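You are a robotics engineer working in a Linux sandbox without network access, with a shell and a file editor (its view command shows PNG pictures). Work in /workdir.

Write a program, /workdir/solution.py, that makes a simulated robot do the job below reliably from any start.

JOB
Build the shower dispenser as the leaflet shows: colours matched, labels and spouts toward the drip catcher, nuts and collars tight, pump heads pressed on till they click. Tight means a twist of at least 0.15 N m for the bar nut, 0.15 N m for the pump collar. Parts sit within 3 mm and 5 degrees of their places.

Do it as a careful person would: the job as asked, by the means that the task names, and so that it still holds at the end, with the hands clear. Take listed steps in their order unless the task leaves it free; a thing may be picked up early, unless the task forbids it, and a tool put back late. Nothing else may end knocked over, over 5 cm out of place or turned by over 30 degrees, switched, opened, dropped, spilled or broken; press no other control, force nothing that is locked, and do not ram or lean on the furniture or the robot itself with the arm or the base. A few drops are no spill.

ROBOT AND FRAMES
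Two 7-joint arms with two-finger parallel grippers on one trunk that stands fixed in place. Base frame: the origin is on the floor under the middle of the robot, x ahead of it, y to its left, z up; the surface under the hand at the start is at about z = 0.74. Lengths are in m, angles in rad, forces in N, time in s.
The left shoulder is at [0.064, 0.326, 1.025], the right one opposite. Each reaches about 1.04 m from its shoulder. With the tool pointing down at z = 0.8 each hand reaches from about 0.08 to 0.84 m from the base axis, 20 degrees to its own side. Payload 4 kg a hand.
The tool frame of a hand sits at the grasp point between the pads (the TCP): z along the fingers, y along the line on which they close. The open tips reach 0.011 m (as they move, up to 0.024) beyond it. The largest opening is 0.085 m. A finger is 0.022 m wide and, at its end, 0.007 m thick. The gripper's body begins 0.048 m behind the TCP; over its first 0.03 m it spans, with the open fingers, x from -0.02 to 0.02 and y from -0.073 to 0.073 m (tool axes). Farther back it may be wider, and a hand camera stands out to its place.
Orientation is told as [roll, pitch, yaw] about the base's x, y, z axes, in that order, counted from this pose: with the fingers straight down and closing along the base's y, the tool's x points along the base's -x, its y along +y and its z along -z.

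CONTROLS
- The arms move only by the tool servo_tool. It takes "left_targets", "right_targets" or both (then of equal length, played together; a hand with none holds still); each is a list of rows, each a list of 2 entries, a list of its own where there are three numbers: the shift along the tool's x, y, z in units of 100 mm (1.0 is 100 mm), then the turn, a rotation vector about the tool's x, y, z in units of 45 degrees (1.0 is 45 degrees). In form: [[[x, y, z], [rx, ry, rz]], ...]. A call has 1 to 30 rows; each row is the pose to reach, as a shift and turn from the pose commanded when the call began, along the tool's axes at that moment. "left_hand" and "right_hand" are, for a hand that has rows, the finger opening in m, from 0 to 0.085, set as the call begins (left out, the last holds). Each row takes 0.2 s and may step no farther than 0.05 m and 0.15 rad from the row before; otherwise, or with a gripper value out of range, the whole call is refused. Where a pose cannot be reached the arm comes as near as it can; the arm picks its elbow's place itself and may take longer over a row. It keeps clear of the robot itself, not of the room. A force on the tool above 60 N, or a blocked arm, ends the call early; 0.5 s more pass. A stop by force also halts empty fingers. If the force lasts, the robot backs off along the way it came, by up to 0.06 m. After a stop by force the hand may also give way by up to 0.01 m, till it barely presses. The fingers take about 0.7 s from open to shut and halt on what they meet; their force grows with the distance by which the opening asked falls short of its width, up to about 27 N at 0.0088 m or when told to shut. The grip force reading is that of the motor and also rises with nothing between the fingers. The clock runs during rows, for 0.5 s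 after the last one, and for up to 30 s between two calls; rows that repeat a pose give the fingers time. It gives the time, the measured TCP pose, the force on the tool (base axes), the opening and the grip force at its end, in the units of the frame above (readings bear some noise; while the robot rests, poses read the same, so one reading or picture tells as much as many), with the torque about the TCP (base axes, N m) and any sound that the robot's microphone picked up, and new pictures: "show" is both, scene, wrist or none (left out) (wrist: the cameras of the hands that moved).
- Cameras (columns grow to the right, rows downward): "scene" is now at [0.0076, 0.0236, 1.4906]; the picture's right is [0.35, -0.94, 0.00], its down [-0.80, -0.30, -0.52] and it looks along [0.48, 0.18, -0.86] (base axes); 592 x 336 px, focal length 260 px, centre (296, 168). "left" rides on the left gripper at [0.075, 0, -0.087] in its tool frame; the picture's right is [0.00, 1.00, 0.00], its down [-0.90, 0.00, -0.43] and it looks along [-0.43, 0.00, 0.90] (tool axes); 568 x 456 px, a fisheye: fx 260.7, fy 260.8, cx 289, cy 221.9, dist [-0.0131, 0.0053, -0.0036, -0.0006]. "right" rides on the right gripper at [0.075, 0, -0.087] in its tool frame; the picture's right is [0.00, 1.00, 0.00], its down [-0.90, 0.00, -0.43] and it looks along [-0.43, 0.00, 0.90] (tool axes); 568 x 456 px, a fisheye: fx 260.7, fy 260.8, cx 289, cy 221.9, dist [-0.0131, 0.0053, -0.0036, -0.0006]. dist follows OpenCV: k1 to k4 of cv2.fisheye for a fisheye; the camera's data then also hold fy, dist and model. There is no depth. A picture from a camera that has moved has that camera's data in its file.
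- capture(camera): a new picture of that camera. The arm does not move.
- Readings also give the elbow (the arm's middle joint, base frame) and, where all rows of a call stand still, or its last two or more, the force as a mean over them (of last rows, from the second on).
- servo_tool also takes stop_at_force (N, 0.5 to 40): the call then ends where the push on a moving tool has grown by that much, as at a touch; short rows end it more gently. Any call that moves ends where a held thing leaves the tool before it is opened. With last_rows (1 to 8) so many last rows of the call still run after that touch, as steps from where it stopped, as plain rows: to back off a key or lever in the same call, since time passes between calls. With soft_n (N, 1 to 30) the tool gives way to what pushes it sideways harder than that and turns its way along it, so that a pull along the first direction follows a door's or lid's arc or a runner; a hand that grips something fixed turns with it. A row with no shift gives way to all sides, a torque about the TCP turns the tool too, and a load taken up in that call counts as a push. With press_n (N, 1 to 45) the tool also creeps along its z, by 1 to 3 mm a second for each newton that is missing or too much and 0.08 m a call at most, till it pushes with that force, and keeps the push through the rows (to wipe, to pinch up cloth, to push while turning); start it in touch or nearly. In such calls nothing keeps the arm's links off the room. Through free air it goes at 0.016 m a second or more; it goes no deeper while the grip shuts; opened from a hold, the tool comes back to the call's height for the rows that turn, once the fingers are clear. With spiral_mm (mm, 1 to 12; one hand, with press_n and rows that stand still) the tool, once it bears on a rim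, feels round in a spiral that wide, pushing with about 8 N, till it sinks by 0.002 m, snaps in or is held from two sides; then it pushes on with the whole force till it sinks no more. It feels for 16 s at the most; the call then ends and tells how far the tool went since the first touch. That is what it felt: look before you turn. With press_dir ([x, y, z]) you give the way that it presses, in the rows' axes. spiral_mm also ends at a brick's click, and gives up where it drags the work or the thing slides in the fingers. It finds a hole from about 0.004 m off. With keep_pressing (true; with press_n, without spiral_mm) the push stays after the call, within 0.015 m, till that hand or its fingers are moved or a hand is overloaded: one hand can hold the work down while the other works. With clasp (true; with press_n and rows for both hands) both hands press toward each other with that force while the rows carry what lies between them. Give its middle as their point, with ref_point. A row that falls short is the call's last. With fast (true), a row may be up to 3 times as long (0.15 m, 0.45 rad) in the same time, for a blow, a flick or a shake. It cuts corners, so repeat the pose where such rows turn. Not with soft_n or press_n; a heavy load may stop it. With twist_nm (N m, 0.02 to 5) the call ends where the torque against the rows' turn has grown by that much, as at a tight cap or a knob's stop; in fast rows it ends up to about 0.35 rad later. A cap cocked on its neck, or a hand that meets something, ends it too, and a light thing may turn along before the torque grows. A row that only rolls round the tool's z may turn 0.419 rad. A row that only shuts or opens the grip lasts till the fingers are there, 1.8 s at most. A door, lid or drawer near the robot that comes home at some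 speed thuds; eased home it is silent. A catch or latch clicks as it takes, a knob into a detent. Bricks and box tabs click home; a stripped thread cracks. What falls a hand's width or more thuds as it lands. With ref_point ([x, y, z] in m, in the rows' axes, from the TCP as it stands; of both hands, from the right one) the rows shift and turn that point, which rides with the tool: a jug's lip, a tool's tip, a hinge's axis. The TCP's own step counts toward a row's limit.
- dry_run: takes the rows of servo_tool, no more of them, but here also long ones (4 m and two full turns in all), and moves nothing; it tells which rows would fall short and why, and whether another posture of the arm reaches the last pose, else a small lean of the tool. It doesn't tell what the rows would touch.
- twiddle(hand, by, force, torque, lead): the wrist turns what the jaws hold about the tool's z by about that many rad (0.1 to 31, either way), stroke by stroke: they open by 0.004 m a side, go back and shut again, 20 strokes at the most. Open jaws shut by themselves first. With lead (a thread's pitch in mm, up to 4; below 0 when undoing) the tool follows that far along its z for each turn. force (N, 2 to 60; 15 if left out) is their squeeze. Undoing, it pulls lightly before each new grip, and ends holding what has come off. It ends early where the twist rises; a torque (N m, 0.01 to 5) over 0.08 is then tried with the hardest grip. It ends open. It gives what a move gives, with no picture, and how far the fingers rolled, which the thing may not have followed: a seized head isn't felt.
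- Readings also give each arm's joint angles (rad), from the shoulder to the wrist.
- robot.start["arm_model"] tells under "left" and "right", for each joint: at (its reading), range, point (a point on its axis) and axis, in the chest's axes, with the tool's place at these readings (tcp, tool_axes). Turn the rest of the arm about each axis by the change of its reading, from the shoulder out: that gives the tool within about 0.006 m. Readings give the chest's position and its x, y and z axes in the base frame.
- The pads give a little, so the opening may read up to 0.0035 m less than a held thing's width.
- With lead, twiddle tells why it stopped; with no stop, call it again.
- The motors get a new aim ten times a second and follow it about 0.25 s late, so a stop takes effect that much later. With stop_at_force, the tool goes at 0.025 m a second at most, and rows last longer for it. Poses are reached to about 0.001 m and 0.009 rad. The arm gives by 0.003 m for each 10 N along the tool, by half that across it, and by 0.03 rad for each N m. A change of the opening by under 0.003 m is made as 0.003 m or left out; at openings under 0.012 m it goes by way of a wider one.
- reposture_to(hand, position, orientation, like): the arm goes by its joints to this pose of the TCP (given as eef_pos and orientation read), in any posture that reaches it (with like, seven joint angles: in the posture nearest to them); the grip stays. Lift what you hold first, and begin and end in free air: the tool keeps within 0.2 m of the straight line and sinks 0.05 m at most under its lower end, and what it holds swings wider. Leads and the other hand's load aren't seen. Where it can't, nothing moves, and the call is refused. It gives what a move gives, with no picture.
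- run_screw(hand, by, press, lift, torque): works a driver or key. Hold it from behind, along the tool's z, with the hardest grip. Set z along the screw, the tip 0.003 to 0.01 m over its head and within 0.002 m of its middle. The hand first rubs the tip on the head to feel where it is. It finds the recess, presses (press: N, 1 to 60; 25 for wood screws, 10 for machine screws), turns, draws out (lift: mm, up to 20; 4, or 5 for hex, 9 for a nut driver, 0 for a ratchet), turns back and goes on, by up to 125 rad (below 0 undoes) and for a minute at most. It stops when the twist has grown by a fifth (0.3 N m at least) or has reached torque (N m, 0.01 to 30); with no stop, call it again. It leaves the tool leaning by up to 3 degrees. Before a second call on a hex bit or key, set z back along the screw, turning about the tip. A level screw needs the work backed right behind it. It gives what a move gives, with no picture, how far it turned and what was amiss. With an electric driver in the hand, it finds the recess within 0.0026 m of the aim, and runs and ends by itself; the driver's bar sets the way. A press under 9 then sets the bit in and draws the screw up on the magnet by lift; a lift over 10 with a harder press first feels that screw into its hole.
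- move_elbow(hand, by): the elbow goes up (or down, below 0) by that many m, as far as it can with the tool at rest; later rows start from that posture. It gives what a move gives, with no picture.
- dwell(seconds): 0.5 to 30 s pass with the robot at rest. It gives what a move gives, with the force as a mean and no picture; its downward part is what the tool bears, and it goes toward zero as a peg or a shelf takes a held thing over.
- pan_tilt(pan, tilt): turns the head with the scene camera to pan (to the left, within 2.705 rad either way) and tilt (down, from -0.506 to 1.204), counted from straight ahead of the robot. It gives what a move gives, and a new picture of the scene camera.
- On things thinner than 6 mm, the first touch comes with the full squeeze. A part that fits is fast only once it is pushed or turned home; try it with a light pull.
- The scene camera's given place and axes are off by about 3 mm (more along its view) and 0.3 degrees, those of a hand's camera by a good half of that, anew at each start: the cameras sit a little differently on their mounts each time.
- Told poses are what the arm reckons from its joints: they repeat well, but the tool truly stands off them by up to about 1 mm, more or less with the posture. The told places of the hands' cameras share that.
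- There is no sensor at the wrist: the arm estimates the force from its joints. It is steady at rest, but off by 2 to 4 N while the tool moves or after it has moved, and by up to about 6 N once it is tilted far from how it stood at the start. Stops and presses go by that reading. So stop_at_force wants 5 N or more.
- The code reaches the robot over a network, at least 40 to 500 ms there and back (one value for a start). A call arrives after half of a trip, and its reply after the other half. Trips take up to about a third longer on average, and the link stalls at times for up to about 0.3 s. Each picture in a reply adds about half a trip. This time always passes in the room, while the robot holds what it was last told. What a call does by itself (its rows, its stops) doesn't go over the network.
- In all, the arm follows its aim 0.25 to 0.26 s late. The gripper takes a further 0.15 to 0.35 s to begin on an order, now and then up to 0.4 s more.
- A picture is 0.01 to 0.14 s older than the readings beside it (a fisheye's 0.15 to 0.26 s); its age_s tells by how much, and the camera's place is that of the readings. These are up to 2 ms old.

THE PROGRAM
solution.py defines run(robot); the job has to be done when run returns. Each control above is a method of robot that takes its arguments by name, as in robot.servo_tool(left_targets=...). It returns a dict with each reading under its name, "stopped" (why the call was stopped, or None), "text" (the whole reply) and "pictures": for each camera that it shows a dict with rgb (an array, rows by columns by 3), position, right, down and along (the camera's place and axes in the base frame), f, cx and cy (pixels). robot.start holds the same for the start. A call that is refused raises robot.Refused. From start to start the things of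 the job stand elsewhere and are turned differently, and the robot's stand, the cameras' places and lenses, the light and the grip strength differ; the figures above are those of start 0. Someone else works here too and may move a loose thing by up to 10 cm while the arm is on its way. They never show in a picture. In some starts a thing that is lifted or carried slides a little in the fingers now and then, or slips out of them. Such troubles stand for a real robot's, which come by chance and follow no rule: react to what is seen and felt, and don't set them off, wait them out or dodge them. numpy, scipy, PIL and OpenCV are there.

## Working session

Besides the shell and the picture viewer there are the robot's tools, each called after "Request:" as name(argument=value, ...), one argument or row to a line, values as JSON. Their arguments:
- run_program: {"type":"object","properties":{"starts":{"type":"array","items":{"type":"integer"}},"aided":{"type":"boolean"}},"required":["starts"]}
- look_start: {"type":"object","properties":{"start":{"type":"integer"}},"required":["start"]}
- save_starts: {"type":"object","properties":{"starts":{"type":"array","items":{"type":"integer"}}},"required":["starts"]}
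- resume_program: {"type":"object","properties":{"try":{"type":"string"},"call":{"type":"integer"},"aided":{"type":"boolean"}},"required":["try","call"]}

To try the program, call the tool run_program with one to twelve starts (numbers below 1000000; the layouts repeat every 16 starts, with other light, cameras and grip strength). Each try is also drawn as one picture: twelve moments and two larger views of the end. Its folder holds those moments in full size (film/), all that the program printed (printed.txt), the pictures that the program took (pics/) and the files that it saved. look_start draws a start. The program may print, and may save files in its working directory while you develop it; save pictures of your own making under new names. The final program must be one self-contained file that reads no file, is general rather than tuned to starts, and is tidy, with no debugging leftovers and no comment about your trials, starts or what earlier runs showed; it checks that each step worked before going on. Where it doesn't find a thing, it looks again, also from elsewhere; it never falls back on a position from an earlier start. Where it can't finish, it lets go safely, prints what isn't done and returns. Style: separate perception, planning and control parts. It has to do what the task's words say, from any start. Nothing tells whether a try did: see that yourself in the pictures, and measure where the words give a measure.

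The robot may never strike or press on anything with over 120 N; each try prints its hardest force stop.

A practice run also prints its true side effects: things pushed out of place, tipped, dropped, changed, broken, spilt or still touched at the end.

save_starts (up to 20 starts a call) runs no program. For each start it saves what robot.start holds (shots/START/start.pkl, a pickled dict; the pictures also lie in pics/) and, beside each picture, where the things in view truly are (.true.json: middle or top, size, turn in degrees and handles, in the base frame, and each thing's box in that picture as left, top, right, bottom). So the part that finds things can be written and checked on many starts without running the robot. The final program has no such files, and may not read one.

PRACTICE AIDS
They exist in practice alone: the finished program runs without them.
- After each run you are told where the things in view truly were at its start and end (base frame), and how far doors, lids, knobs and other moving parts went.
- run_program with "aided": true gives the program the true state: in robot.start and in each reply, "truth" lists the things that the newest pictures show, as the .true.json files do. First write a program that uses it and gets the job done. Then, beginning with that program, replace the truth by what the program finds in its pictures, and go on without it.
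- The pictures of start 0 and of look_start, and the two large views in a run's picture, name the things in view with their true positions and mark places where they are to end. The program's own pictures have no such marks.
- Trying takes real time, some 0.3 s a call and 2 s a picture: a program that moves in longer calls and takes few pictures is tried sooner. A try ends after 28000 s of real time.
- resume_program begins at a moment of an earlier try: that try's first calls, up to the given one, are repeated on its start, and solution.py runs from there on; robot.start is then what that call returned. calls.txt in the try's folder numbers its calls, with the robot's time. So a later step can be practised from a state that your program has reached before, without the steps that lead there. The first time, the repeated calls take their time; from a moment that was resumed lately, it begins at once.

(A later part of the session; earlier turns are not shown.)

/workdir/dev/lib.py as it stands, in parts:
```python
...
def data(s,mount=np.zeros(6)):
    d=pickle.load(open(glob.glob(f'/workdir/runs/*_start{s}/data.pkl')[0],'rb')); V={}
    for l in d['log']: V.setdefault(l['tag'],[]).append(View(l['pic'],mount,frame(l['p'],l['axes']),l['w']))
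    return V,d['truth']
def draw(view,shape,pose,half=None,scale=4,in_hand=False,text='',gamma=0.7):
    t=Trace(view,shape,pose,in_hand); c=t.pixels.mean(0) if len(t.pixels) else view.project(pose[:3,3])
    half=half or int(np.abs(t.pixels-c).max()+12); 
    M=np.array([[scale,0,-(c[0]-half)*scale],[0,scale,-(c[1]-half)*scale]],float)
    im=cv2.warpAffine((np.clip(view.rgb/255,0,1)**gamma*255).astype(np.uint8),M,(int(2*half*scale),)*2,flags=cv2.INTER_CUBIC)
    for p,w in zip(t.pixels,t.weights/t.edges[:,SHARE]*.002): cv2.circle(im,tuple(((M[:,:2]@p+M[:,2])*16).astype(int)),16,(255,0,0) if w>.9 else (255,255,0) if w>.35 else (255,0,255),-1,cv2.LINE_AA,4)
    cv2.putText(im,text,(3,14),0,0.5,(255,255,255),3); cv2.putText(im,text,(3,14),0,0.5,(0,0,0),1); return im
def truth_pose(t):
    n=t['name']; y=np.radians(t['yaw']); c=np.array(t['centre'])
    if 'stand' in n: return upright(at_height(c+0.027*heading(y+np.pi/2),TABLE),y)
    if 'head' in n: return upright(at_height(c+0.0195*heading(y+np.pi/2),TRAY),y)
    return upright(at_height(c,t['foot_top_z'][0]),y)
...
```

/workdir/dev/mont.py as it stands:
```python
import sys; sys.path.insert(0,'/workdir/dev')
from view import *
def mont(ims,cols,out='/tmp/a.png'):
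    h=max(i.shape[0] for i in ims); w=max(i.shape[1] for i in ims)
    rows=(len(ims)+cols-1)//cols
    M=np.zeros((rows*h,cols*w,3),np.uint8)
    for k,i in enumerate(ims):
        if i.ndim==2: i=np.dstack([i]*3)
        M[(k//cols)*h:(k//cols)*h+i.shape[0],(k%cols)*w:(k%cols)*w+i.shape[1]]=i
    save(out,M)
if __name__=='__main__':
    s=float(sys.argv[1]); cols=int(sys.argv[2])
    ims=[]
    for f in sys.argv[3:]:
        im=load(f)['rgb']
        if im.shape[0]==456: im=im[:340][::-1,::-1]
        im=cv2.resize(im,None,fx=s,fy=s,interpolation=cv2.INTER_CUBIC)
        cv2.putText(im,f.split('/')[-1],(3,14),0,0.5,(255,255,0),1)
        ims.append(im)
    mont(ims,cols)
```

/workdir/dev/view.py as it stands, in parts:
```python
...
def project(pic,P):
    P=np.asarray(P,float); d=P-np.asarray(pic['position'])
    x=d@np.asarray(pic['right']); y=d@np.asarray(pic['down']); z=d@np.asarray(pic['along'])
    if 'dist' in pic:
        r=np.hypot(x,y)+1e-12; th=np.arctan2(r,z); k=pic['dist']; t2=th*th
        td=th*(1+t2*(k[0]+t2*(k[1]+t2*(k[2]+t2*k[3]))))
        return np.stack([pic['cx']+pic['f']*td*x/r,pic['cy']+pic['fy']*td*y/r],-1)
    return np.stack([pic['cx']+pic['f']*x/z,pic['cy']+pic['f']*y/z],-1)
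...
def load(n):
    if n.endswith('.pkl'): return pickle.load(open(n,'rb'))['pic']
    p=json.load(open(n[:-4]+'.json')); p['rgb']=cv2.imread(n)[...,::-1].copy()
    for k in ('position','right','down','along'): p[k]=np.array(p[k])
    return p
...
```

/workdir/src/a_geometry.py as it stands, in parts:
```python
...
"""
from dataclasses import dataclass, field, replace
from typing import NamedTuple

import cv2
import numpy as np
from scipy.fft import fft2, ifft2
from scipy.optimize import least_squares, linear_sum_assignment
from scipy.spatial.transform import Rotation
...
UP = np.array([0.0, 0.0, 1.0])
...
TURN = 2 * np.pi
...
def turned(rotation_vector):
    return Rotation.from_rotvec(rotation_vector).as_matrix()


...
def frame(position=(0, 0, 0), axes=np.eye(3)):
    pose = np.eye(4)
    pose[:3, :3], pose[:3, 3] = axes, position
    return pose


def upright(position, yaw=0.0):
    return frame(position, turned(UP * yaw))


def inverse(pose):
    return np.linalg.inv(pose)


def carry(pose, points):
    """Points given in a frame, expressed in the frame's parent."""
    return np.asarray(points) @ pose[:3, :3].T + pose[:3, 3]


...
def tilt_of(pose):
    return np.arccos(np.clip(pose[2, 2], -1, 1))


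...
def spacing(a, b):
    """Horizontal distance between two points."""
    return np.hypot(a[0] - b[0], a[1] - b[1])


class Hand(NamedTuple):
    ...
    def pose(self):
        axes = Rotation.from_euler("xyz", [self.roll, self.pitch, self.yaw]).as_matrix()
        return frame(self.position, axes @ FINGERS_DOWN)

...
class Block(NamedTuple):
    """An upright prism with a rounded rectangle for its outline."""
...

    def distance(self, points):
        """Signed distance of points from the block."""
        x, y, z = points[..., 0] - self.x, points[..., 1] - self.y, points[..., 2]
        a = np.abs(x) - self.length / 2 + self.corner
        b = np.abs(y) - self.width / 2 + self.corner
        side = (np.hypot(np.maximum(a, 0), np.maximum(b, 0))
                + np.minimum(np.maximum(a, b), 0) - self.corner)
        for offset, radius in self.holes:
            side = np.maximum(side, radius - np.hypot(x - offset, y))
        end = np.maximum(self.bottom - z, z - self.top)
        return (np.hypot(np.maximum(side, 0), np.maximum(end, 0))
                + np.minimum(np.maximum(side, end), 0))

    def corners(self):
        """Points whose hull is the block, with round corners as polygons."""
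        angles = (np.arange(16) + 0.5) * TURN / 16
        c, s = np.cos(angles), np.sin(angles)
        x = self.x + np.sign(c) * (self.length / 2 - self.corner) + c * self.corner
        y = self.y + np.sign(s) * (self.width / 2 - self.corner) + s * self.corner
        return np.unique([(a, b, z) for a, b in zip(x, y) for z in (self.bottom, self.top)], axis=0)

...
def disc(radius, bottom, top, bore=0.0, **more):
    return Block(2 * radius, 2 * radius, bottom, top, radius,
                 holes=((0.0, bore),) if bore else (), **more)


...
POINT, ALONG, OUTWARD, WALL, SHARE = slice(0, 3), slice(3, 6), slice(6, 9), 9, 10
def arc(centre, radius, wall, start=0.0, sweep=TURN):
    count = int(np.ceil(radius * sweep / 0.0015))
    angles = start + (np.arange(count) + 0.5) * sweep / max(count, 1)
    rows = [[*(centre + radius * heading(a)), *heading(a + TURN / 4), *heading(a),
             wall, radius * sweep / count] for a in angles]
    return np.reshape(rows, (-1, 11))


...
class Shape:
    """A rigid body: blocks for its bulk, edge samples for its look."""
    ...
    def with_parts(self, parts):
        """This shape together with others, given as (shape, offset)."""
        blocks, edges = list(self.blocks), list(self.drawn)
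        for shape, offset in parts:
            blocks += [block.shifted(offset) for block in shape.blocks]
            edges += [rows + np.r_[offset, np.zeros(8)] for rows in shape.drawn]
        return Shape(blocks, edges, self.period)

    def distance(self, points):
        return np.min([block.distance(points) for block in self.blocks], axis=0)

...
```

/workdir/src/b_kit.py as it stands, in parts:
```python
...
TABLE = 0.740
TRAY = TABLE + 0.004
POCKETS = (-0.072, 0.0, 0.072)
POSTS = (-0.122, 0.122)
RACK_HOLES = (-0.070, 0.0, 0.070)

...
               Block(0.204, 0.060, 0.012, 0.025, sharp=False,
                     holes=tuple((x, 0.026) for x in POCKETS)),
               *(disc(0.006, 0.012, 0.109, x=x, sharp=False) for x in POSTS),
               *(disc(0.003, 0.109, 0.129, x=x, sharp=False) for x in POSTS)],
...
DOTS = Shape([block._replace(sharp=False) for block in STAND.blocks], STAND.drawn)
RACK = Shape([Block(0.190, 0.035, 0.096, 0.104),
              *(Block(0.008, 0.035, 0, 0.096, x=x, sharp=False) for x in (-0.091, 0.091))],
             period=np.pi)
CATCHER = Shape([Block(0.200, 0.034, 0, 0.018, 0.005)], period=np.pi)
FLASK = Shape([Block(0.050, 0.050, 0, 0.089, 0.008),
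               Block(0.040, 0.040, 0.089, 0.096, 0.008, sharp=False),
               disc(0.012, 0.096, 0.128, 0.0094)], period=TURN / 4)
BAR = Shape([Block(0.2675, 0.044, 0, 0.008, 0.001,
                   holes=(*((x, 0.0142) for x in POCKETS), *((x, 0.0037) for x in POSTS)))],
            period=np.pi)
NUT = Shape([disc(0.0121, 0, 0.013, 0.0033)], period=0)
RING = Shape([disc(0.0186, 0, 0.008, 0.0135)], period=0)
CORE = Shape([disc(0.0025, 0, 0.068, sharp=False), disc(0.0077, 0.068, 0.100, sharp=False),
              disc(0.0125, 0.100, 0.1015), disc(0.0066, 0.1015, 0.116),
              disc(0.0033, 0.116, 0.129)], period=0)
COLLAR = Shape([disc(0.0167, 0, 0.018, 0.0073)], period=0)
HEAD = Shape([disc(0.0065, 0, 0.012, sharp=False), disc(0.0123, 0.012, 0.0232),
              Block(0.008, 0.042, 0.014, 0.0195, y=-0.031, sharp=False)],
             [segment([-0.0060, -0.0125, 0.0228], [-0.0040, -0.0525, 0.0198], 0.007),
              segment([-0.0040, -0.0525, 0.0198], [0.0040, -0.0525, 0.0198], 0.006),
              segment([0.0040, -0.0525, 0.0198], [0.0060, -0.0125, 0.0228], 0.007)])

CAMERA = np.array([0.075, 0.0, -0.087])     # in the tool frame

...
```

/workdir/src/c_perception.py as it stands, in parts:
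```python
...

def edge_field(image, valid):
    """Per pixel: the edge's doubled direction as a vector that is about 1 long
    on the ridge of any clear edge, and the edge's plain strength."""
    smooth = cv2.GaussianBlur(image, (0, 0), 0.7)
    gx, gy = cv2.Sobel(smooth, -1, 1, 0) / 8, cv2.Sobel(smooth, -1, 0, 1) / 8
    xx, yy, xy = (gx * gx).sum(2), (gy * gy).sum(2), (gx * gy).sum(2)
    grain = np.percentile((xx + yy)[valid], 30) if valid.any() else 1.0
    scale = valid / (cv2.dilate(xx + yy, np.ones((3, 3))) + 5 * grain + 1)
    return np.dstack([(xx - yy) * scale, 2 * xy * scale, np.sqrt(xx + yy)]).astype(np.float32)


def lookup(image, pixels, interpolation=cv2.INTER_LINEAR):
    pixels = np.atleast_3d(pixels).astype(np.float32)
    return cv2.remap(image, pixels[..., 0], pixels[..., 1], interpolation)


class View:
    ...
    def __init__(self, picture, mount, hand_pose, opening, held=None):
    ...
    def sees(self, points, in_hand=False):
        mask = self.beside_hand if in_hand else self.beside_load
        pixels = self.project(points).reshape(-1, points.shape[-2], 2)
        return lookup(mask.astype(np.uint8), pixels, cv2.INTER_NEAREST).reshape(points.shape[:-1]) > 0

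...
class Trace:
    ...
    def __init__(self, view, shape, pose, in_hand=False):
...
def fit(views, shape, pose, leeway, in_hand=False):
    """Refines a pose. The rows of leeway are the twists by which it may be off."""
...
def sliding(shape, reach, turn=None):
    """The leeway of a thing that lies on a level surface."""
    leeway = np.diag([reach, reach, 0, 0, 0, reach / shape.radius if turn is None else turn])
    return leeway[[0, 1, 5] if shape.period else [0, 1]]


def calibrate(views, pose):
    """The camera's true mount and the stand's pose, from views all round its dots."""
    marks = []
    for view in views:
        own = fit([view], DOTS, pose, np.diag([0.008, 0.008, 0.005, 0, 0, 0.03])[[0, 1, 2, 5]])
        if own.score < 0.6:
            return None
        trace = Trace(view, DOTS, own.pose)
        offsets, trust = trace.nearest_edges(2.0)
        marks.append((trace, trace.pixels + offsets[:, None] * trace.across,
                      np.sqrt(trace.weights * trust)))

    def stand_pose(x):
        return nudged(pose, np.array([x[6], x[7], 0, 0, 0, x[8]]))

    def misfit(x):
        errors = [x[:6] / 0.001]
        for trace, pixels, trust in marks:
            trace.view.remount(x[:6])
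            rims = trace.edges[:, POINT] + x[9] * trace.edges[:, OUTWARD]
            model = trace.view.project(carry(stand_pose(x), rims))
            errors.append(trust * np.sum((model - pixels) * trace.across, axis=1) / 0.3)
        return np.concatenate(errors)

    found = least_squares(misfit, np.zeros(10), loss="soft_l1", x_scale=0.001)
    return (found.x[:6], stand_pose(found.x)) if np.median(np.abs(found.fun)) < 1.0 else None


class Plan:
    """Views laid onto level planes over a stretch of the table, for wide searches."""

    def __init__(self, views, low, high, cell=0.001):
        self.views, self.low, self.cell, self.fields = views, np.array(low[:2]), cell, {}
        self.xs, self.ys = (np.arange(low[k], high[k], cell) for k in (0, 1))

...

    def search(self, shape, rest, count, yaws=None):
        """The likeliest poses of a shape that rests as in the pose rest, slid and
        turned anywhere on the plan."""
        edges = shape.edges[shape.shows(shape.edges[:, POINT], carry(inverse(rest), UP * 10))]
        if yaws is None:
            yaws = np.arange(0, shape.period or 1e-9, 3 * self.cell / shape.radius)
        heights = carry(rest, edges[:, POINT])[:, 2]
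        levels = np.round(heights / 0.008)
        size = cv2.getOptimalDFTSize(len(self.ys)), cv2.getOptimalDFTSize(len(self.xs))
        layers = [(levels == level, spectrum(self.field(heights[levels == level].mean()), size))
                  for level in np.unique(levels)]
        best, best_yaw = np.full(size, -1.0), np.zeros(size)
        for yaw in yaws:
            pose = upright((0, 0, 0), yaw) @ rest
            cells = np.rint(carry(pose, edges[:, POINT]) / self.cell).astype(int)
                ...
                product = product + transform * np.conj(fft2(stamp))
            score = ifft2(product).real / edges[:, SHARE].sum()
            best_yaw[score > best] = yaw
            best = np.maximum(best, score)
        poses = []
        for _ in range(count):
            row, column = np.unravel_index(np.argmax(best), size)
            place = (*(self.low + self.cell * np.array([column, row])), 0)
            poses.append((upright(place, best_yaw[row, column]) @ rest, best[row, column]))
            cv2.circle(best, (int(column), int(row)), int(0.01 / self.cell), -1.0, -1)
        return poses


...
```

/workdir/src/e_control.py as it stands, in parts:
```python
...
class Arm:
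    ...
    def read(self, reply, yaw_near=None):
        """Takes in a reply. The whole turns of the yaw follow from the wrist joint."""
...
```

View /tmp/a.png

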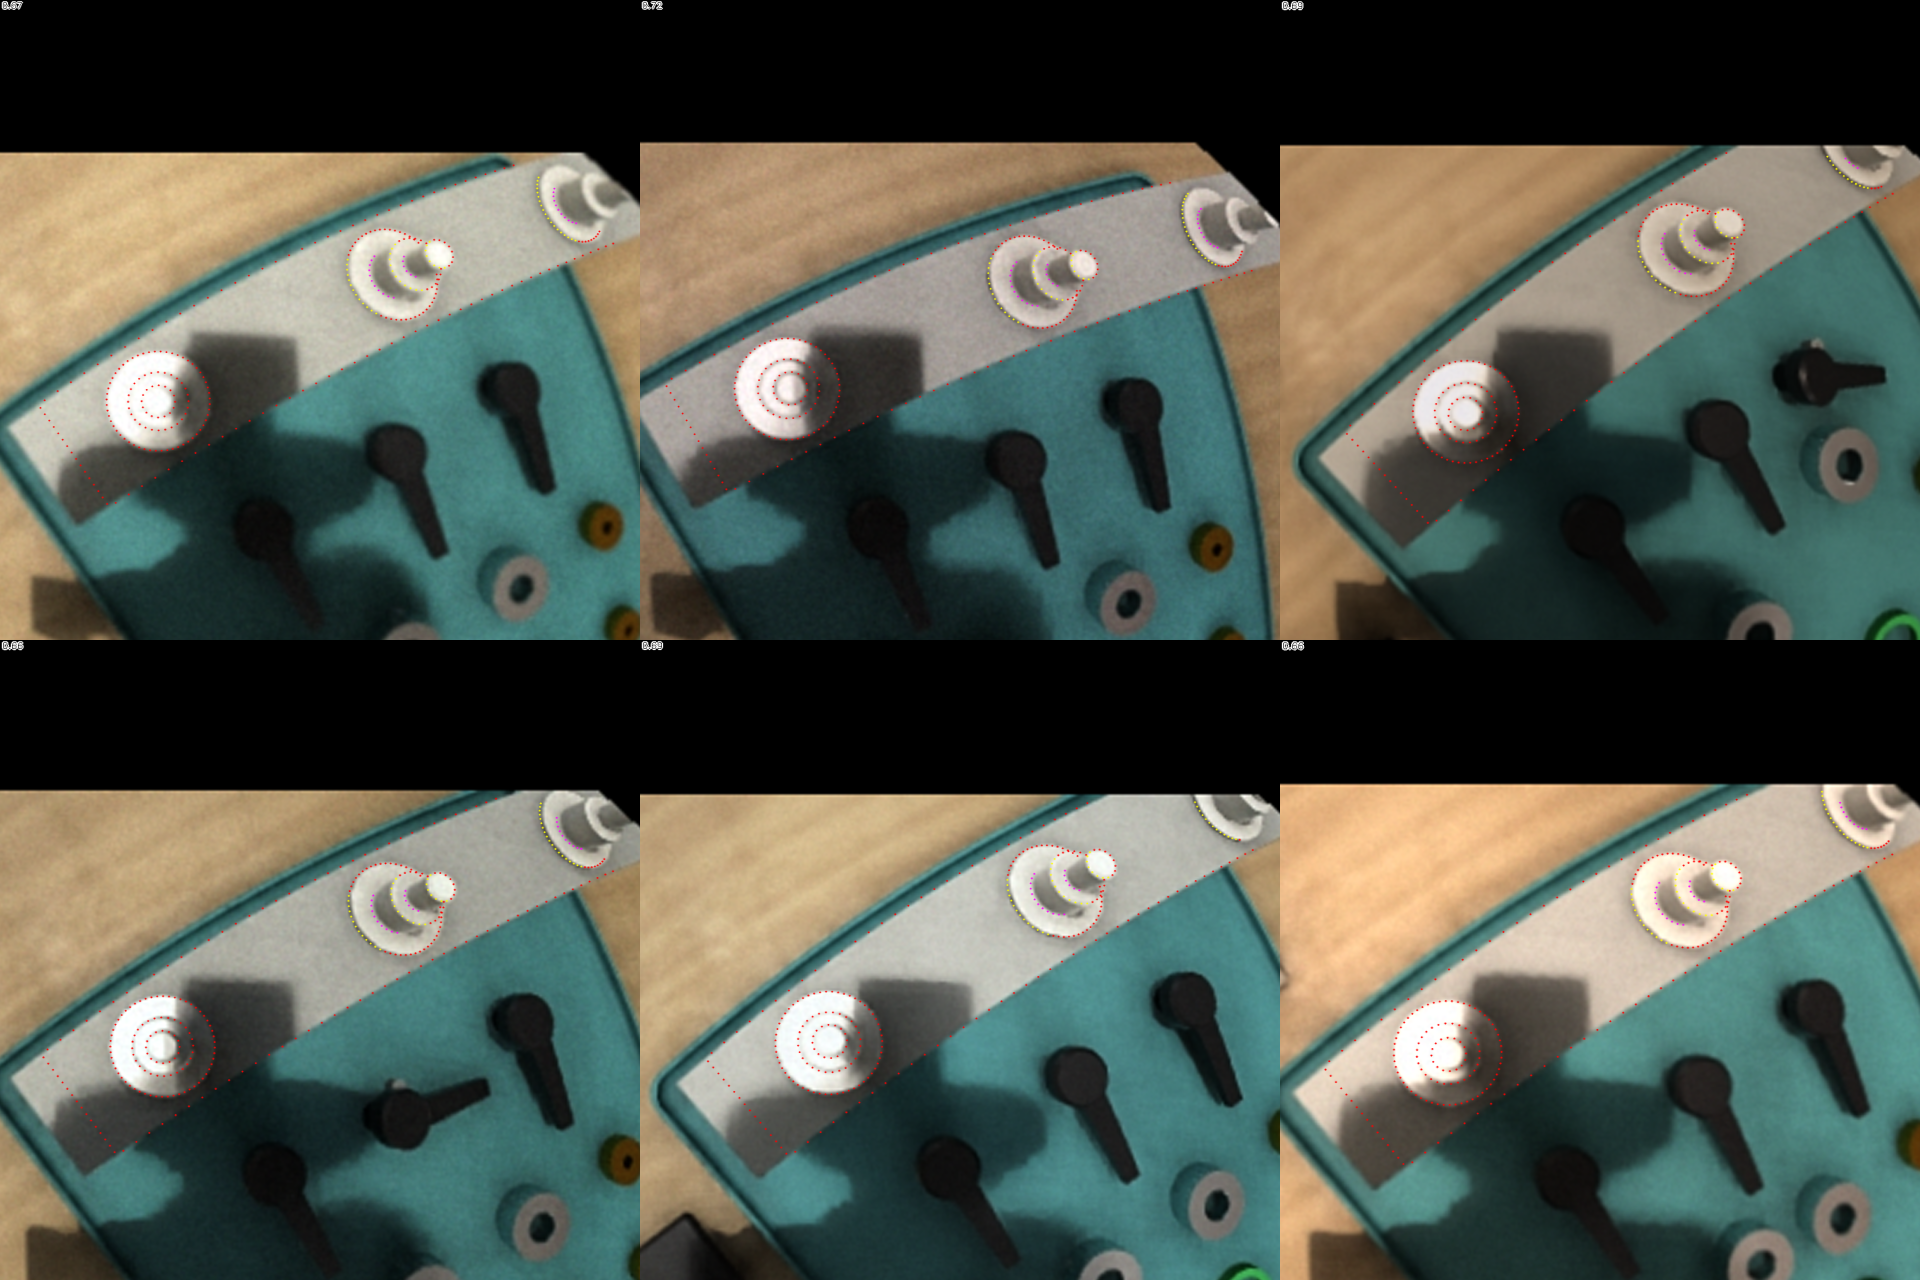

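```bash
cd /workdir && cat exp/d1.py | sed -n 1,60p; sed -n 1,60p dev/view.py | grep -n "def " ; cat > /tmp/t4.py <<'E'
from lib import *
import mont
CAL=pickle.load(open('dev/cal.pkl','rb'))
def ortho(views,lo,hi,z,cell):
    x,y=np.meshgrid(np.arange(lo[0],hi[0],cell),np.arange(hi[1],lo[1],-cell)); P=np.dstack([x,y,np.full_like(x,z)]); T=0;W=1e-9
    for v in views:
        w=v.sees(P)*np.exp(-25*(np.hypot(x-v.eye[0],y-v.eye[1])/(v.eye[2]-z))**2); T=T+w[...,None]*lookup(v.rgb,v.project(P),cv2.INTER_CUBIC); W=W+w
    im=(np.clip(T/W[...,None]/255,0,1)**.8*255).astype(np.uint8)
    for g in np.arange(np.ceil(lo[0]/.05)*.05,hi[0],.05): c=int((g-lo[0])/cell); im[:12,c]=255,0,0; im[::10,c]=255,0,0; cv2.putText(im,f'{g:.2f}',(c+2,12),0,.4,(255,255,0))
    for g in np.arange(np.ceil(lo[1]/.05)*.05,hi[1],.05): r=min(int((hi[1]-g)/cell),len(im)-1); im[r,:12]=255,0,0; im[r,::10]=255,0,0; cv2.putText(im,f'{g:.2f}',(2,r-2),0,.4,(255,255,0))
    return im
ims=[]
for s in (16,21):
    V,T=data(s,CAL[s-16][0]); r=np.mean([t['centre'] for t in T if 'core' in t['name']],0); b=[t['centre'] for t in T if 'locking' in t['name']][0]; print(r,b)
    ims+=[ortho(V['survey'],(r[0]-.29,r[1]-.18),(r[0]+.06,r[1]+.18),.748,.0006),ortho(V['survey'],(b[0]-.08,b[1]-.18),(b[0]+.27,b[1]+.18),.748,.0006)]
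mont.mont(ims,2)
E
dev/py /tmp/t4.py
```

```text
import json
def run(robot):
    R=Arm(robot,'right'); R.move(at(R.aim,1.15)); R.move([0.25,-0.58,1.15])
    L=Arm(robot,'left')
    if L.joints[1]<0:
        L.read(robot.reposture_to(hand='left',position=[0.45,0.3,1.1],orientation=[0,0,0],like=[-0.2,0.3,-0.4,1.4,0.15,1.45,2.8])); L.sync()
    T={}; log=[]
    def look(tag,p,yaw,pitch=0.0,**kw):
        V=L.look(p,yaw,lean=heading(yaw+np.pi/2)*pitch,**kw)
        for t in L.reply.get('truth',[]): T[(t['name'],tuple(np.round(t['centre'],2)))]=t
        log.append(dict(tag=tag,pic=V.picture,p=L.position,axes=L.axes,w=L.width,truth=L.reply.get('truth'),q=L.joints))
    def down(tag,p,h,yaw=None,pitch=None,**kw):
        az=np.arctan2(p[1]-.33,p[0]-.06); yaw=az+np.pi if yaw is None else yaw
        if pitch is None: pitch=0.0 if np.hypot(p[1]-.33,p[0]-.06)<0.72 else 0.4
        A=tool_axes(yaw,heading(yaw+np.pi/2)*pitch); q=at(p,h)-A@[.075,0,-.087]
        if np.linalg.norm((q-L.aim)[:2])>0.005 and min(q[2],L.aim[2])<0.895:
            L.move(at(L.aim,max(L.aim[2],0.91))); L.move(at(q,max(q[2],0.91)),yaw,lean=heading(yaw+np.pi/2)*pitch)
        look(tag,q,yaw,pitch,**kw)
    for x,y in ((.36,.72),(.36,.5),(.36,.28),(.36,.06),(.36,-.16),(.52,-.08),(.52,.12),(.52,.32),(.52,.52),(.52,.72)): look('survey',[x,y,1.02],np.pi/2)
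    def get(n): return [t for k,t in T.items() if n in k[0]]
    f=np.array(get('gel')[0]['centre']); down('flask',f,1.0); down('flaskback',f+[.07,0,0],1.03,yaw=np.pi/2+0.3)
    down('catcher',get('catcher')[0]['centre'],0.99,yaw=np.pi/2); down('bar',get('locking')[0]['centre'],0.99,yaw=np.pi/2)
    s=get('stand')[0]; sy=np.radians(s['yaw']); o=np.array(s['centre'])+0.027*heading(sy+np.pi/2); az=np.arctan2(o[1]-.33,o[0]-.06)
    for k in range(4): down('cal',o,0.99,yaw=az+0.8+k*1.57)
    down('cal',o,1.03,yaw=az+4.7,pitch=0.45); down('cal',o,1.12,yaw=az+3.14); down('cal',o,1.03,yaw=az+1.57,pitch=0.45)
    down('ring',get('ring')[0]['centre'],0.93); down('nut',get('nut')[1]['centre'],0.93)
    c=get('collar')[0]; ty=np.radians(c['yaw']); c=np.array(c['centre']); down('collar',c+.065*heading(ty),0.93)
    for k in (0,2): down('head',c+.065*k*heading(ty)+0.088*heading(ty+np.pi/2),0.99)
    cs=sorted(get('core'),key=lambda t:-t['centre'][1])
    down('core',cs[0]['centre'],1.0); down('core',cs[-1]['centre'],1.02,pitch=0.5)
    pickle.dump(dict(log=log,truth=list(T.values())),open('data.pkl','wb'))
2:def project(pic,P):
10:def warp(pic,o,u,v,w,h,res,interp=cv2.INTER_CUBIC):
15:def save(n,im): cv2.imwrite(n,im[...,::-1])
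16:def load(n):
21:def grid(pic,o,u,v,w,h,res,step=0.01,gain=1.0,gamma=1.0):
[ 0.545 -0.05   0.812] [0.341, 0.569, 0.76]
[ 0.595 -0.15   0.812] [0.393, 0.455, 0.76]
```

View /tmp/a.png

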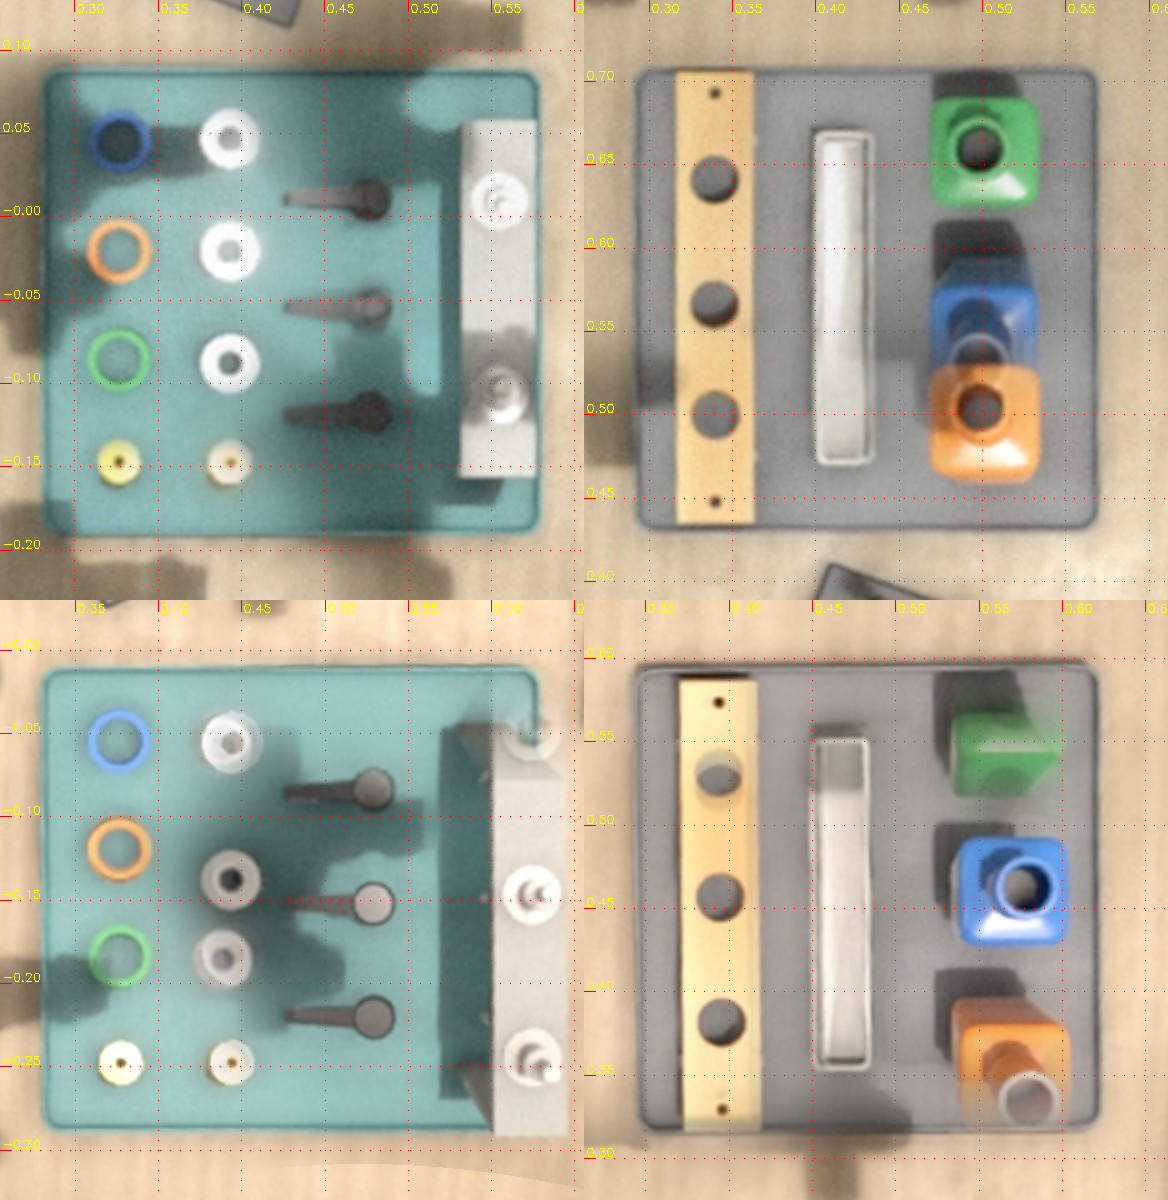

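```bash
cd /workdir && python3 - <<'E'
p='src/a_geometry.py'; s=open(p).read()
s=s.replace("""from dataclasses import dataclass, field, replace
from typing import NamedTuple
""","""from dataclasses import dataclass
from functools import lru_cache
from typing import NamedTuple
""").replace("import least_squares, linear_sum_assignment","import least_squares")
a=s.index("    def distance(self, points):\n        \"\"\"Signed"); b=s.index("    def corners(self):")
s=s[:a]+'''    def margin(self, points):
        """How far outside the outline the points lie, seen from above."""
        x, y = points[..., 0] - self.x, points[..., 1] - self.y
        a = np.abs(x) - self.length / 2 + self.corner
        b = np.abs(y) - self.width / 2 + self.corner
        side = (np.hypot(np.maximum(a, 0), np.maximum(b, 0))
                + np.minimum(np.maximum(a, b), 0) - self.corner)
        for offset, radius in self.holes:
            side = np.maximum(side, radius - np.hypot(x - offset, y))
        return side

    def skin(self, pitch=0.006):
        """Points spread over the block's surface."""
        sizes = np.array([self.length, self.width, self.top - self.bottom])
        axes = [np.linspace(-size / 2, size / 2, 2 + int(size / pitch)) for size in sizes]
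        grid = np.stack(np.meshgrid(*axes), -1).reshape(-1, 3)
        points = grid + (self.x, self.y, (self.bottom + self.top) / 2)
        margin = self.margin(points)
        outer = (margin > -pitch) | np.isclose(np.abs(grid[:, 2]), sizes[2] / 2)
        return points[outer & (margin < 0.001)]

'''+s[b:]
a=s.index("    def distance(self, points):\n        return np.min")
s=s[:a]+'''    def keeping(self, chosen):
        """The same bulk with only the chosen edge samples."""
        return Shape([block._replace(sharp=False) for block in self.blocks],
                     [self.edges[chosen]], self.period)

    def shows(self, points, eye):
        """Which points of its surface the shape leaves in sight of an eye above."""
        rays = (eye - points) / np.maximum(eye[2] - points[:, 2:], 0.001)
        shown = np.ones(len(points), bool)
        for block in self.blocks:
            low = np.maximum(block.bottom - points[:, 2], 0.0005)
            high = block.top - points[:, 2]
            under = np.flatnonzero(shown & (high > low))
            rises = np.linspace(low[under], high[under], 2 + int((block.top - block.bottom) / 0.008))
            on_the_way = points[under] + rises[..., None] * rays[under]
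            shown[under] = block.margin(on_the_way).min(axis=0) > -0.0002
        return shown
'''
open(p,'w').write(s)

p='src/b_kit.py'; s=open(p).read()
a=s.index("STAND = Shape("); b=s.index("CATCHER = ")
s=s[:a]+'''STAND = Shape([Block(0.2735, 0.1255, 0, 0.0105, 0.004, y=-0.027),
               Block(0.204, 0.060, 0.012, 0.025, sharp=False,
                     holes=tuple((x, 0.026) for x in POCKETS)),
               *(disc(0.006, 0.012, 0.109, x=x, sharp=False) for x in POSTS),
               *(disc(0.003, 0.109, 0.129, x=x) for x in POSTS)],
              [arc([x, 0, 0.0123], 0.016, 0) for x in POCKETS])
DOTS = STAND.keeping(STAND.edges[:, WALL] == 0)
RACK = Shape([Block(0.210, 0.032, 0.099, 0.103),
              *(Block(0.006, 0.032, 0, 0.099, x=x, sharp=False) for x in (-0.102, 0.102))],
             period=np.pi)
'''+s[b:]
s=s.replace('''CAMERA = np.array''','''FULL_RACK = RACK.with_parts([(CORE, hole) for hole in RACK_HOLES])
COLOURS = ("orange", "green", "blue")       # in the order of their strongest channel


class Kind(NamedTuple):
    """How parts of one kind are found, held and fitted."""
    name: str
    shape: Shape
    rests: tuple            # the poses in which it may lie, but for its place and yaw
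    span: float             # its width between the pads
    tips: float             # the height over its foot down to which the fingers go
    grips: tuple            # the yaws of the hand, relative to it, that suit it
    seatings: int           # how many ways round it fits its seat
    entry: float            # the height over its seat at which it may first touch
    guide: float = None     # over this height, the stand's edges at the seat guide it
    drive: float = 0.0      # the last stretch, by which it is screwed or pressed on
    lead: float = 0.0       # its thread's pitch
    paint: tuple = None     # the radius and height at which its colour shows


def resting(*heights, tilt=0.0):
    return tuple(frame((0, 0, z), turned([tilt, 0, 0])) for z in heights)


ACROSS, ANY_YAW = (0, np.pi), tuple(np.arange(24) * TURN / 24)
CATCHERS = Kind("drip catcher", CATCHER, resting(TRAY), 0.034, 0.008, ACROSS, 2, 0.008)
FLASKS = Kind("flask", FLASK, resting(TRAY), 0.050, 0.071, ANY_YAW[::6], 1, 0.013, guide=0.0,
              paint=(0.019, 0.092))
BARS = Kind("bar", BAR, resting(TRAY + 0.012, TRAY), 0.044, 0.0007, ACROSS, 2, 0.031)
NUTS = Kind("nut", NUT, resting(TRAY), 0.024, 0.0015, ANY_YAW, 24, 0.012, guide=0.11,
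            drive=0.006, lead=0.001)
RINGS = Kind("ring", RING, resting(TRAY), 0.037, 0.0012, ANY_YAW, 24, 0.023, guide=0.13,
             paint=(0.016, 0.008))
CORES = Kind("pump core", CORE, resting(TRAY + 0.004), 0.013, 0.104, ANY_YAW, 24, 0.100, guide=0.13)
COLLARS = Kind("collar", COLLAR, resting(TRAY), 0.033, 0.0035, ANY_YAW, 24, 0.042, guide=0.13,
               drive=0.006, lead=0.002)
HEADS = Kind("pump head", HEAD, resting(TRAY, tilt=0.05) + resting(TRAY + 0.002, tilt=0.3),
             0.0246, 0.0105, (TURN / 4, -TURN / 4), 1, 0.012, guide=0.15, drive=0.006)
STANDS = Kind("stand", STAND, resting(TABLE), 0.0, 0.0, (), 0, 0.0)
RACKS = Kind("rack of pump cores", FULL_RACK, resting(TRAY), 0.0, 0.0, (), 0, 0.0)


@dataclass(eq=False)
class Thing:
    """One thing on the table, and where it was last seen."""
    kind: Kind
    colour: str = None
    pose: np.ndarray = None
    shape: Shape = None

    def __post_init__(self):
        self.shape = self.shape or self.kind.shape

    @property
    def position(self):
        return self.pose[:3, 3]


class Step(NamedTuple):
    kind: Kind
    seat: tuple             # where its foot ends, in the stand's frame
    colour: str = None

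    def __str__(self):
        place = {-1: "left", 0: "middle", 1: "right"}[np.sign(self.seat[0])]
        return f"{self.colour or place} {self.kind.name}"


def leaflet(dot_colours):
    """The leaflet's steps in their order, given the colours of the stand's dots."""
    columns = list(zip(POCKETS, dot_colours))
    return [Step(CATCHERS, (0, -0.064, 0.012)),
            *(Step(FLASKS, (x, 0, 0.012), colour) for x, colour in columns),
            Step(BARS, (0, 0, 0.109)),
            *(Step(NUTS, (x, 0, 0.117)) for x in POSTS),
            *(Step(RINGS, (x, 0, 0.117), colour) for x, colour in columns),
            *(Step(CORES, (x, 0, 0.040)) for x in POCKETS),
            *(Step(COLLARS, (x, 0, 0.127)) for x in POCKETS),
            *(Step(HEADS, (x, 0, 0.157)) for x in POCKETS)]


CAMERA = np.array''')
s=s.replace("RACK_HOLES = (-0.070, 0.0, 0.070)","RACK_HOLES = tuple((x, 0, 0.004) for x in (-0.070, 0.0, 0.070))")
open(p,'w').write(s)

p='src/c_perception.py'; s=open(p).read()
s=s.replace("poses.append((upright(place, best_yaw[row, column]) @ rest, best[row, column]))","poses.append(upright(place, best_yaw[row, column]) @ rest)")
s=s.replace('''def calibrate(views, pose):''','''def lying(thing, pose, reach):
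    """The leeway of a thing whose height is in doubt too; a head may also rock."""
    rocking = [np.r_[0, 0, 0, 0.08 * pose[:3, 0]]] if thing.kind is HEADS else []
    return np.vstack([sliding(thing.shape, reach), [0, 0, 0.003, 0, 0, 0], *rocking])


def gripped(pose, hand_pose, slide, tilt):
    """The leeway of a part between the pads: it may slide and turn on them."""
    x, y, z = hand_pose[:3, :3].T
    pads = carry(hand_pose, (0, 0, 0.015))
    shifts = [np.r_[shift, 0, 0, 0] for shift in (max(slide, 0.002) * x, 0.0005 * y, slide * z)]
    turns = [np.r_[np.cross(turn, pose[:3, 3] - pads), turn] for turn in (tilt * y, 0.02 * pose[:3, 2])]
    return np.array(shifts + turns)


def calibrate(views, pose):''')
s+='''

def closest_views(views, shape, pose, count=2):
    top = carry(pose, [(0, 0, shape.top)])
    return sorted((view for view in views if view.sees(top)[0]),
                  key=lambda view: spacing(view.eye, top[0]))[:count]


def colour_at(views, pose, radius, height):
    """The name of the colour on a level circle, or None if it is grey."""
    circle = carry(pose, arc([0, 0, height], radius, 0)[:, POINT])
    colours = np.vstack([view.colours(circle) for view in views] + [np.zeros((1, 3))])
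    chroma = (colours - colours.min(axis=1, keepdims=True)) / (colours.max(axis=1, keepdims=True) + 20)
    vivid = np.median(chroma[chroma.max(axis=1) >= np.median(chroma.max(axis=1))], axis=0)
    return COLOURS[np.argmax(vivid)] if vivid.max() > 0.15 else None


def has_label(view, pose):
    """Whether the front of the flask is paler than its shoulder, as the label is."""
    def saturation(points):
        colours = view.colours(carry(pose, points))
        return np.median(np.ptp(colours, axis=1) / (colours.max(axis=1) + 5)) if len(colours) else np.nan

    patch = [(x, -0.025, z) for x in np.linspace(-0.014, 0.014, 8) for z in np.linspace(0.03, 0.06, 8)]
    above_patch = [(x, -0.025, 0.082) for x in np.linspace(-0.014, 0.014, 8)]
    return saturation(patch) < 0.6 * saturation(above_patch)


def sighted(views, thing, pose, reach):
    """The thing's fit near a pose, if it is there and of the right colour."""
    views = closest_views(views, thing.shape, pose)
    found = fit(views, thing.shape, pose, lying(thing, pose, reach))
    if found.score < SEEN or found.seen < 0.2:
        return None
    if thing.colour and colour_at(views, found.pose, *thing.kind.paint) != thing.colour:
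        return None
    return found


def overlap(shape, pose, other):
    """Whether the middle of a posed shape falls on another thing."""
    middle = carry(inverse(other.pose) @ pose, (0, 0, shape.top / 2))
    return any(block.margin(middle) < 0.008 or block._replace(holes=()).margin(middle) < 0
               for block in other.shape.blocks)


def discover(plan, thing, others):
    """The best fit of a thing anywhere on the plan where no other thing is."""
    guesses = [pose for rest in thing.kind.rests for pose in plan.search(thing.shape, rest, 8)
               if not any(overlap(thing.shape, pose, other) for other in others)]
    fits = [sighted(plan.views, thing, pose, 0.003) for pose in guesses]
    return max((found for found in fits if found and found.score > FOUND),
               key=lambda found: found.score, default=None)
'''
s=s.replace('''def edge_field(image, valid):''','''SEEN, FOUND = 0.45, 0.6     # least scores: where a thing is expected, and elsewhere


def edge_field(image, valid):''')
s=s.replace('''    def search(self, shape, rest, count, yaws=None):
        """The likeliest poses of a shape that rests as in the pose rest, slid and
        turned anywhere on the plan."""
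        edges = shape.edges[shape.shows(shape.edges[:, POINT], carry(inverse(rest), UP * 10))]
        if yaws is None:
            yaws = np.arange(0, shape.period or 1e-9, 3 * self.cell / shape.radius)
''','''    def guesses(self, shape, rest):
        key = shape, rest.tobytes()
        if key not in self.searches:
            self.searches[key] = self.search(shape, rest, 8)
        return self.searches[key]

    def search(self, shape, rest, count):
        """The likeliest poses of a shape that rests as in the pose rest, slid and
        turned anywhere on the plan."""
        edges = shape.edges[shape.shows(shape.edges[:, POINT], carry(inverse(rest), UP * 10))]
        yaws = np.arange(0, shape.period or 1e-9, 3 * self.cell / shape.radius)
''').replace("plan.search(thing.shape, rest, 8)","plan.guesses(thing.shape, rest)")
s=s.replace('''    def __init__(self, views, low, high, cell=0.001):
        self.views, self.low, self.cell, self.fields = views, np.array(low[:2]), cell, {}
''','''    def __init__(self, views, low, high, cell=0.0015):
        self.views, self.low, self.cell = views, np.array(low[:2]), cell
        self.fields, self.searches = {}, {}
''')
open(p,'w').write(s)
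E
cat > /tmp/t5.py <<'E'
from lib import *
import mont
for s in map(int,sys.argv[1:]):
    V,T=data(s); P=Plan(V['survey'],(0.15,-0.45),(0.80,0.9)); t0=time.time()
    things=[Thing(STANDS),Thing(RACKS),Thing(BARS),Thing(CATCHERS),*(Thing(k,c) for k in (FLASKS,RINGS) for c in COLOURS),*(Thing(k) for k in [COLLARS]*3+[HEADS]*3+[NUTS]*2)]
    out=[]
    for t in things:
        f=discover(P,t,[o for o in things if o.pose is not None])
        if f: t.pose=f.pose
        out.append(f"{t.kind.name[:4]}{(t.colour or '')[:1]} "+(f"{f.score:.2f}"+(f"/{np.degrees(tilt_of(f.pose)):.0f}" if t.kind is HEADS else '') if f else 'NONE'))
    st=things[0]; vs=closest_views(V['survey'],STAND,st.pose)
    print(s,f'{time.time()-t0:.0f}s',' '.join(out),[colour_at(vs,st.pose@frame((x,0,0)),.01,.012) for x in POCKETS])
    for t in T:
        q=truth_pose(t)
        if 'core' not in t['name'] and min(spacing(q[:3,3],o.position) for o in things if o.pose is not None)>.005: print('   miss',t['name'],t['centre'],t['tilt'],round(min(spacing(q[:3,3],o.position) for o in things if o.pose is not None),3))
E
export OMP_NUM_THREADS=1 OPENBLAS_NUM_THREADS=1; (dev/py /tmp/t5.py 16 17 18 19 20 21 > /tmp/o1 2>&1 &  dev/py /tmp/t5.py 22 23 24 25 26 27 > /tmp/o2 2>&1; wait); cat /tmp/o1 /tmp/o2
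```

```text
16 30s stan 0.89 rack 0.71 bar 0.92 drip 0.87 flaso 0.70 flasg 0.73 flasb 0.74 ringo 0.94 ringg 0.77 ringb 0.77 coll 0.92 coll 0.91 coll 0.88 pump 0.75/4 pump 0.67/4 pump 0.65/2 nut 0.91 nut 0.88 ['orange', 'green', 'blue']
17 25s stan 0.86 rack 0.81 bar 0.94 drip 0.87 flaso 0.70 flasg 0.67 flasb 0.80 ringo 0.93 ringg 0.72 ringb 0.90 coll 0.93 coll 0.92 coll 0.86 pump 0.74/4 pump 0.71/2 pump 0.63/8 nut 0.95 nut 0.93 ['orange', 'green', 'blue']
18 16s stan 0.89 rack 0.76 bar 0.96 drip 0.86 flaso 0.74 flasg 0.73 flasb 0.82 ringo 0.95 ringg 0.90 ringb 0.91 coll 0.93 coll 0.93 coll 0.93 pump 0.82/4 pump 0.74/18 pump 0.74/1 nut 0.92 nut 0.92 ['orange', 'green', 'blue']
19 19s stan 0.90 rack 0.77 bar 0.93 drip 0.87 flaso 0.82 flasg 0.76 flasb 0.70 ringo 0.96 ringg 0.81 ringb 0.90 coll 0.93 coll 0.92 coll 0.91 pump 0.78/7 pump 0.66/5 pump 0.61/5 nut 0.92 nut 0.90 ['orange', 'green', 'blue']
20 22s stan 0.91 rack 0.77 bar 0.94 drip 0.82 flaso 0.81 flasg 0.76 flasb 0.71 ringo 0.95 ringg 0.86 ringb 0.90 coll 0.93 coll 0.91 coll 0.91 pump 0.75/1 pump 0.73/3 pump 0.69/7 nut 0.93 nut 0.86 ['orange', 'green', 'blue']
21 25s stan 0.89 rack 0.73 bar 0.94 drip 0.84 flaso 0.76 flasg 0.66 flasb 0.82 ringo 0.95 ringg 0.73 ringb 0.94 coll 0.88 coll 0.88 coll 0.85 pump 0.81/6 pump 0.74/4 pump 0.74/3 nut 0.92 nut 0.92 ['orange', 'green', 'blue']
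22 30s stan 0.91 rack 0.74 bar 0.95 drip 0.90 flaso 0.77 flasg 0.75 flasb 0.78 ringo 0.97 ringg 0.85 ringb 0.92 coll 0.95 coll 0.92 coll 0.88 pump 0.79/5 pump 0.75/2 pump 0.66/18 nut 0.95 nut 0.93 ['orange', 'green', 'blue']
23 23s stan 0.91 rack 0.81 bar 0.95 drip 0.93 flaso 0.79 flasg 0.66 flasb 0.80 ringo 0.95 ringg 0.79 ringb 0.92 coll 0.93 coll 0.93 coll 0.90 pump 0.76/4 pump 0.74/6 pump 0.66/18 nut 0.95 nut 0.94 ['orange', 'green', 'blue']
24 18s stan 0.91 rack 0.67 bar 0.93 drip 0.90 flaso 0.80 flasg 0.74 flasb 0.80 ringo 0.96 ringg 0.78 ringb 0.82 coll 0.94 coll 0.92 coll 0.90 pump 0.71/0 pump 0.68/3 pump 0.66/2 nut 0.92 nut 0.90 ['orange', 'green', 'blue']
25 18s stan 0.89 rack 0.77 bar 0.94 drip 0.88 flaso 0.73 flasg 0.75 flasb 0.76 ringo 0.96 ringg 0.79 ringb 0.79 coll 0.93 coll 0.92 coll 0.89 pump 0.76/4 pump 0.69/4 pump 0.69/3 nut 0.92 nut 0.88 ['orange', 'green', 'blue']
26 24s stan 0.91 rack 0.75 bar 0.94 drip 0.83 flaso 0.82 flasg 0.77 flasb 0.68 ringo 0.97 ringg 0.86 ringb 0.90 coll 0.93 coll 0.93 coll 0.92 pump 0.77/5 pump 0.73/6 pump 0.66/3 nut 0.91 nut 0.82 ['orange', 'green', 'blue']
   miss pump head [0.46, -0.038, 0.755] 3 0.005
27 24s stan 0.90 rack 0.78 bar 0.97 drip 0.89 flaso 0.77 flasg 0.73 flasb 0.73 ringo 0.97 ringg 0.79 ringb 0.91 coll 0.93 coll 0.93 coll 0.91 pump 0.78/5 pump 0.76/6 pump 0.71/8 nut 0.95 nut 0.88 ['orange', 'green', 'blue']
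   miss pump head [0.56, 0.012, 0.755] 3 0.006
```

```bash
cd /workdir && cat > /tmp/t6.py <<'E'
from lib import *
import mont
CAL=pickle.load(open('dev/cal.pkl','rb')); ims=[]; t=Thing(HEADS)
for s in (16,18,22,27):
    V,T=data(s,CAL[s-16][0]); v=V['head'][1]
    P=Plan(V['head'],v.eye-.1,v.eye+.1); g=[p for r in HEADS.rests for p in P.guesses(HEAD,r)]
    g=[p for p in g if spacing(p[:3,3],v.eye)<.045]
    f=max((fit(V['head']+V['core'],HEAD,p,lying(t,p,.003)) for p in g),key=lambda f:f.score); print(s,f.score,f.pose[:3,3],np.degrees(tilt_of(f.pose)))
    for w in (v,V['head'][0],V['core'][1],*closest_views(V['survey'],HEAD,f.pose,2)):
        ims.append(cv2.resize(draw(w,HEAD,f.pose,scale=8,gamma=.6,text=f'{fit([w],HEAD,f.pose,sliding(HEAD,.0001)).score:.2f}'),(380,380),interpolation=cv2.INTER_AREA))
mont.mont(ims,5)
E
dev/py /tmp/t6.py
```

```text
16 0.6878631927102796 [ 0.4812 -0.0519  0.7447] 4.333525206731371
18 0.7080699349003327 [ 0.528  -0.2031  0.7422] 3.074190605757635
22 0.672035270505638 [ 0.5344 -0.1609  0.7436] 2.606999157716739
27 0.7519695101116137 [ 0.5823 -0.1167  0.745 ] 3.3362096408924176
```

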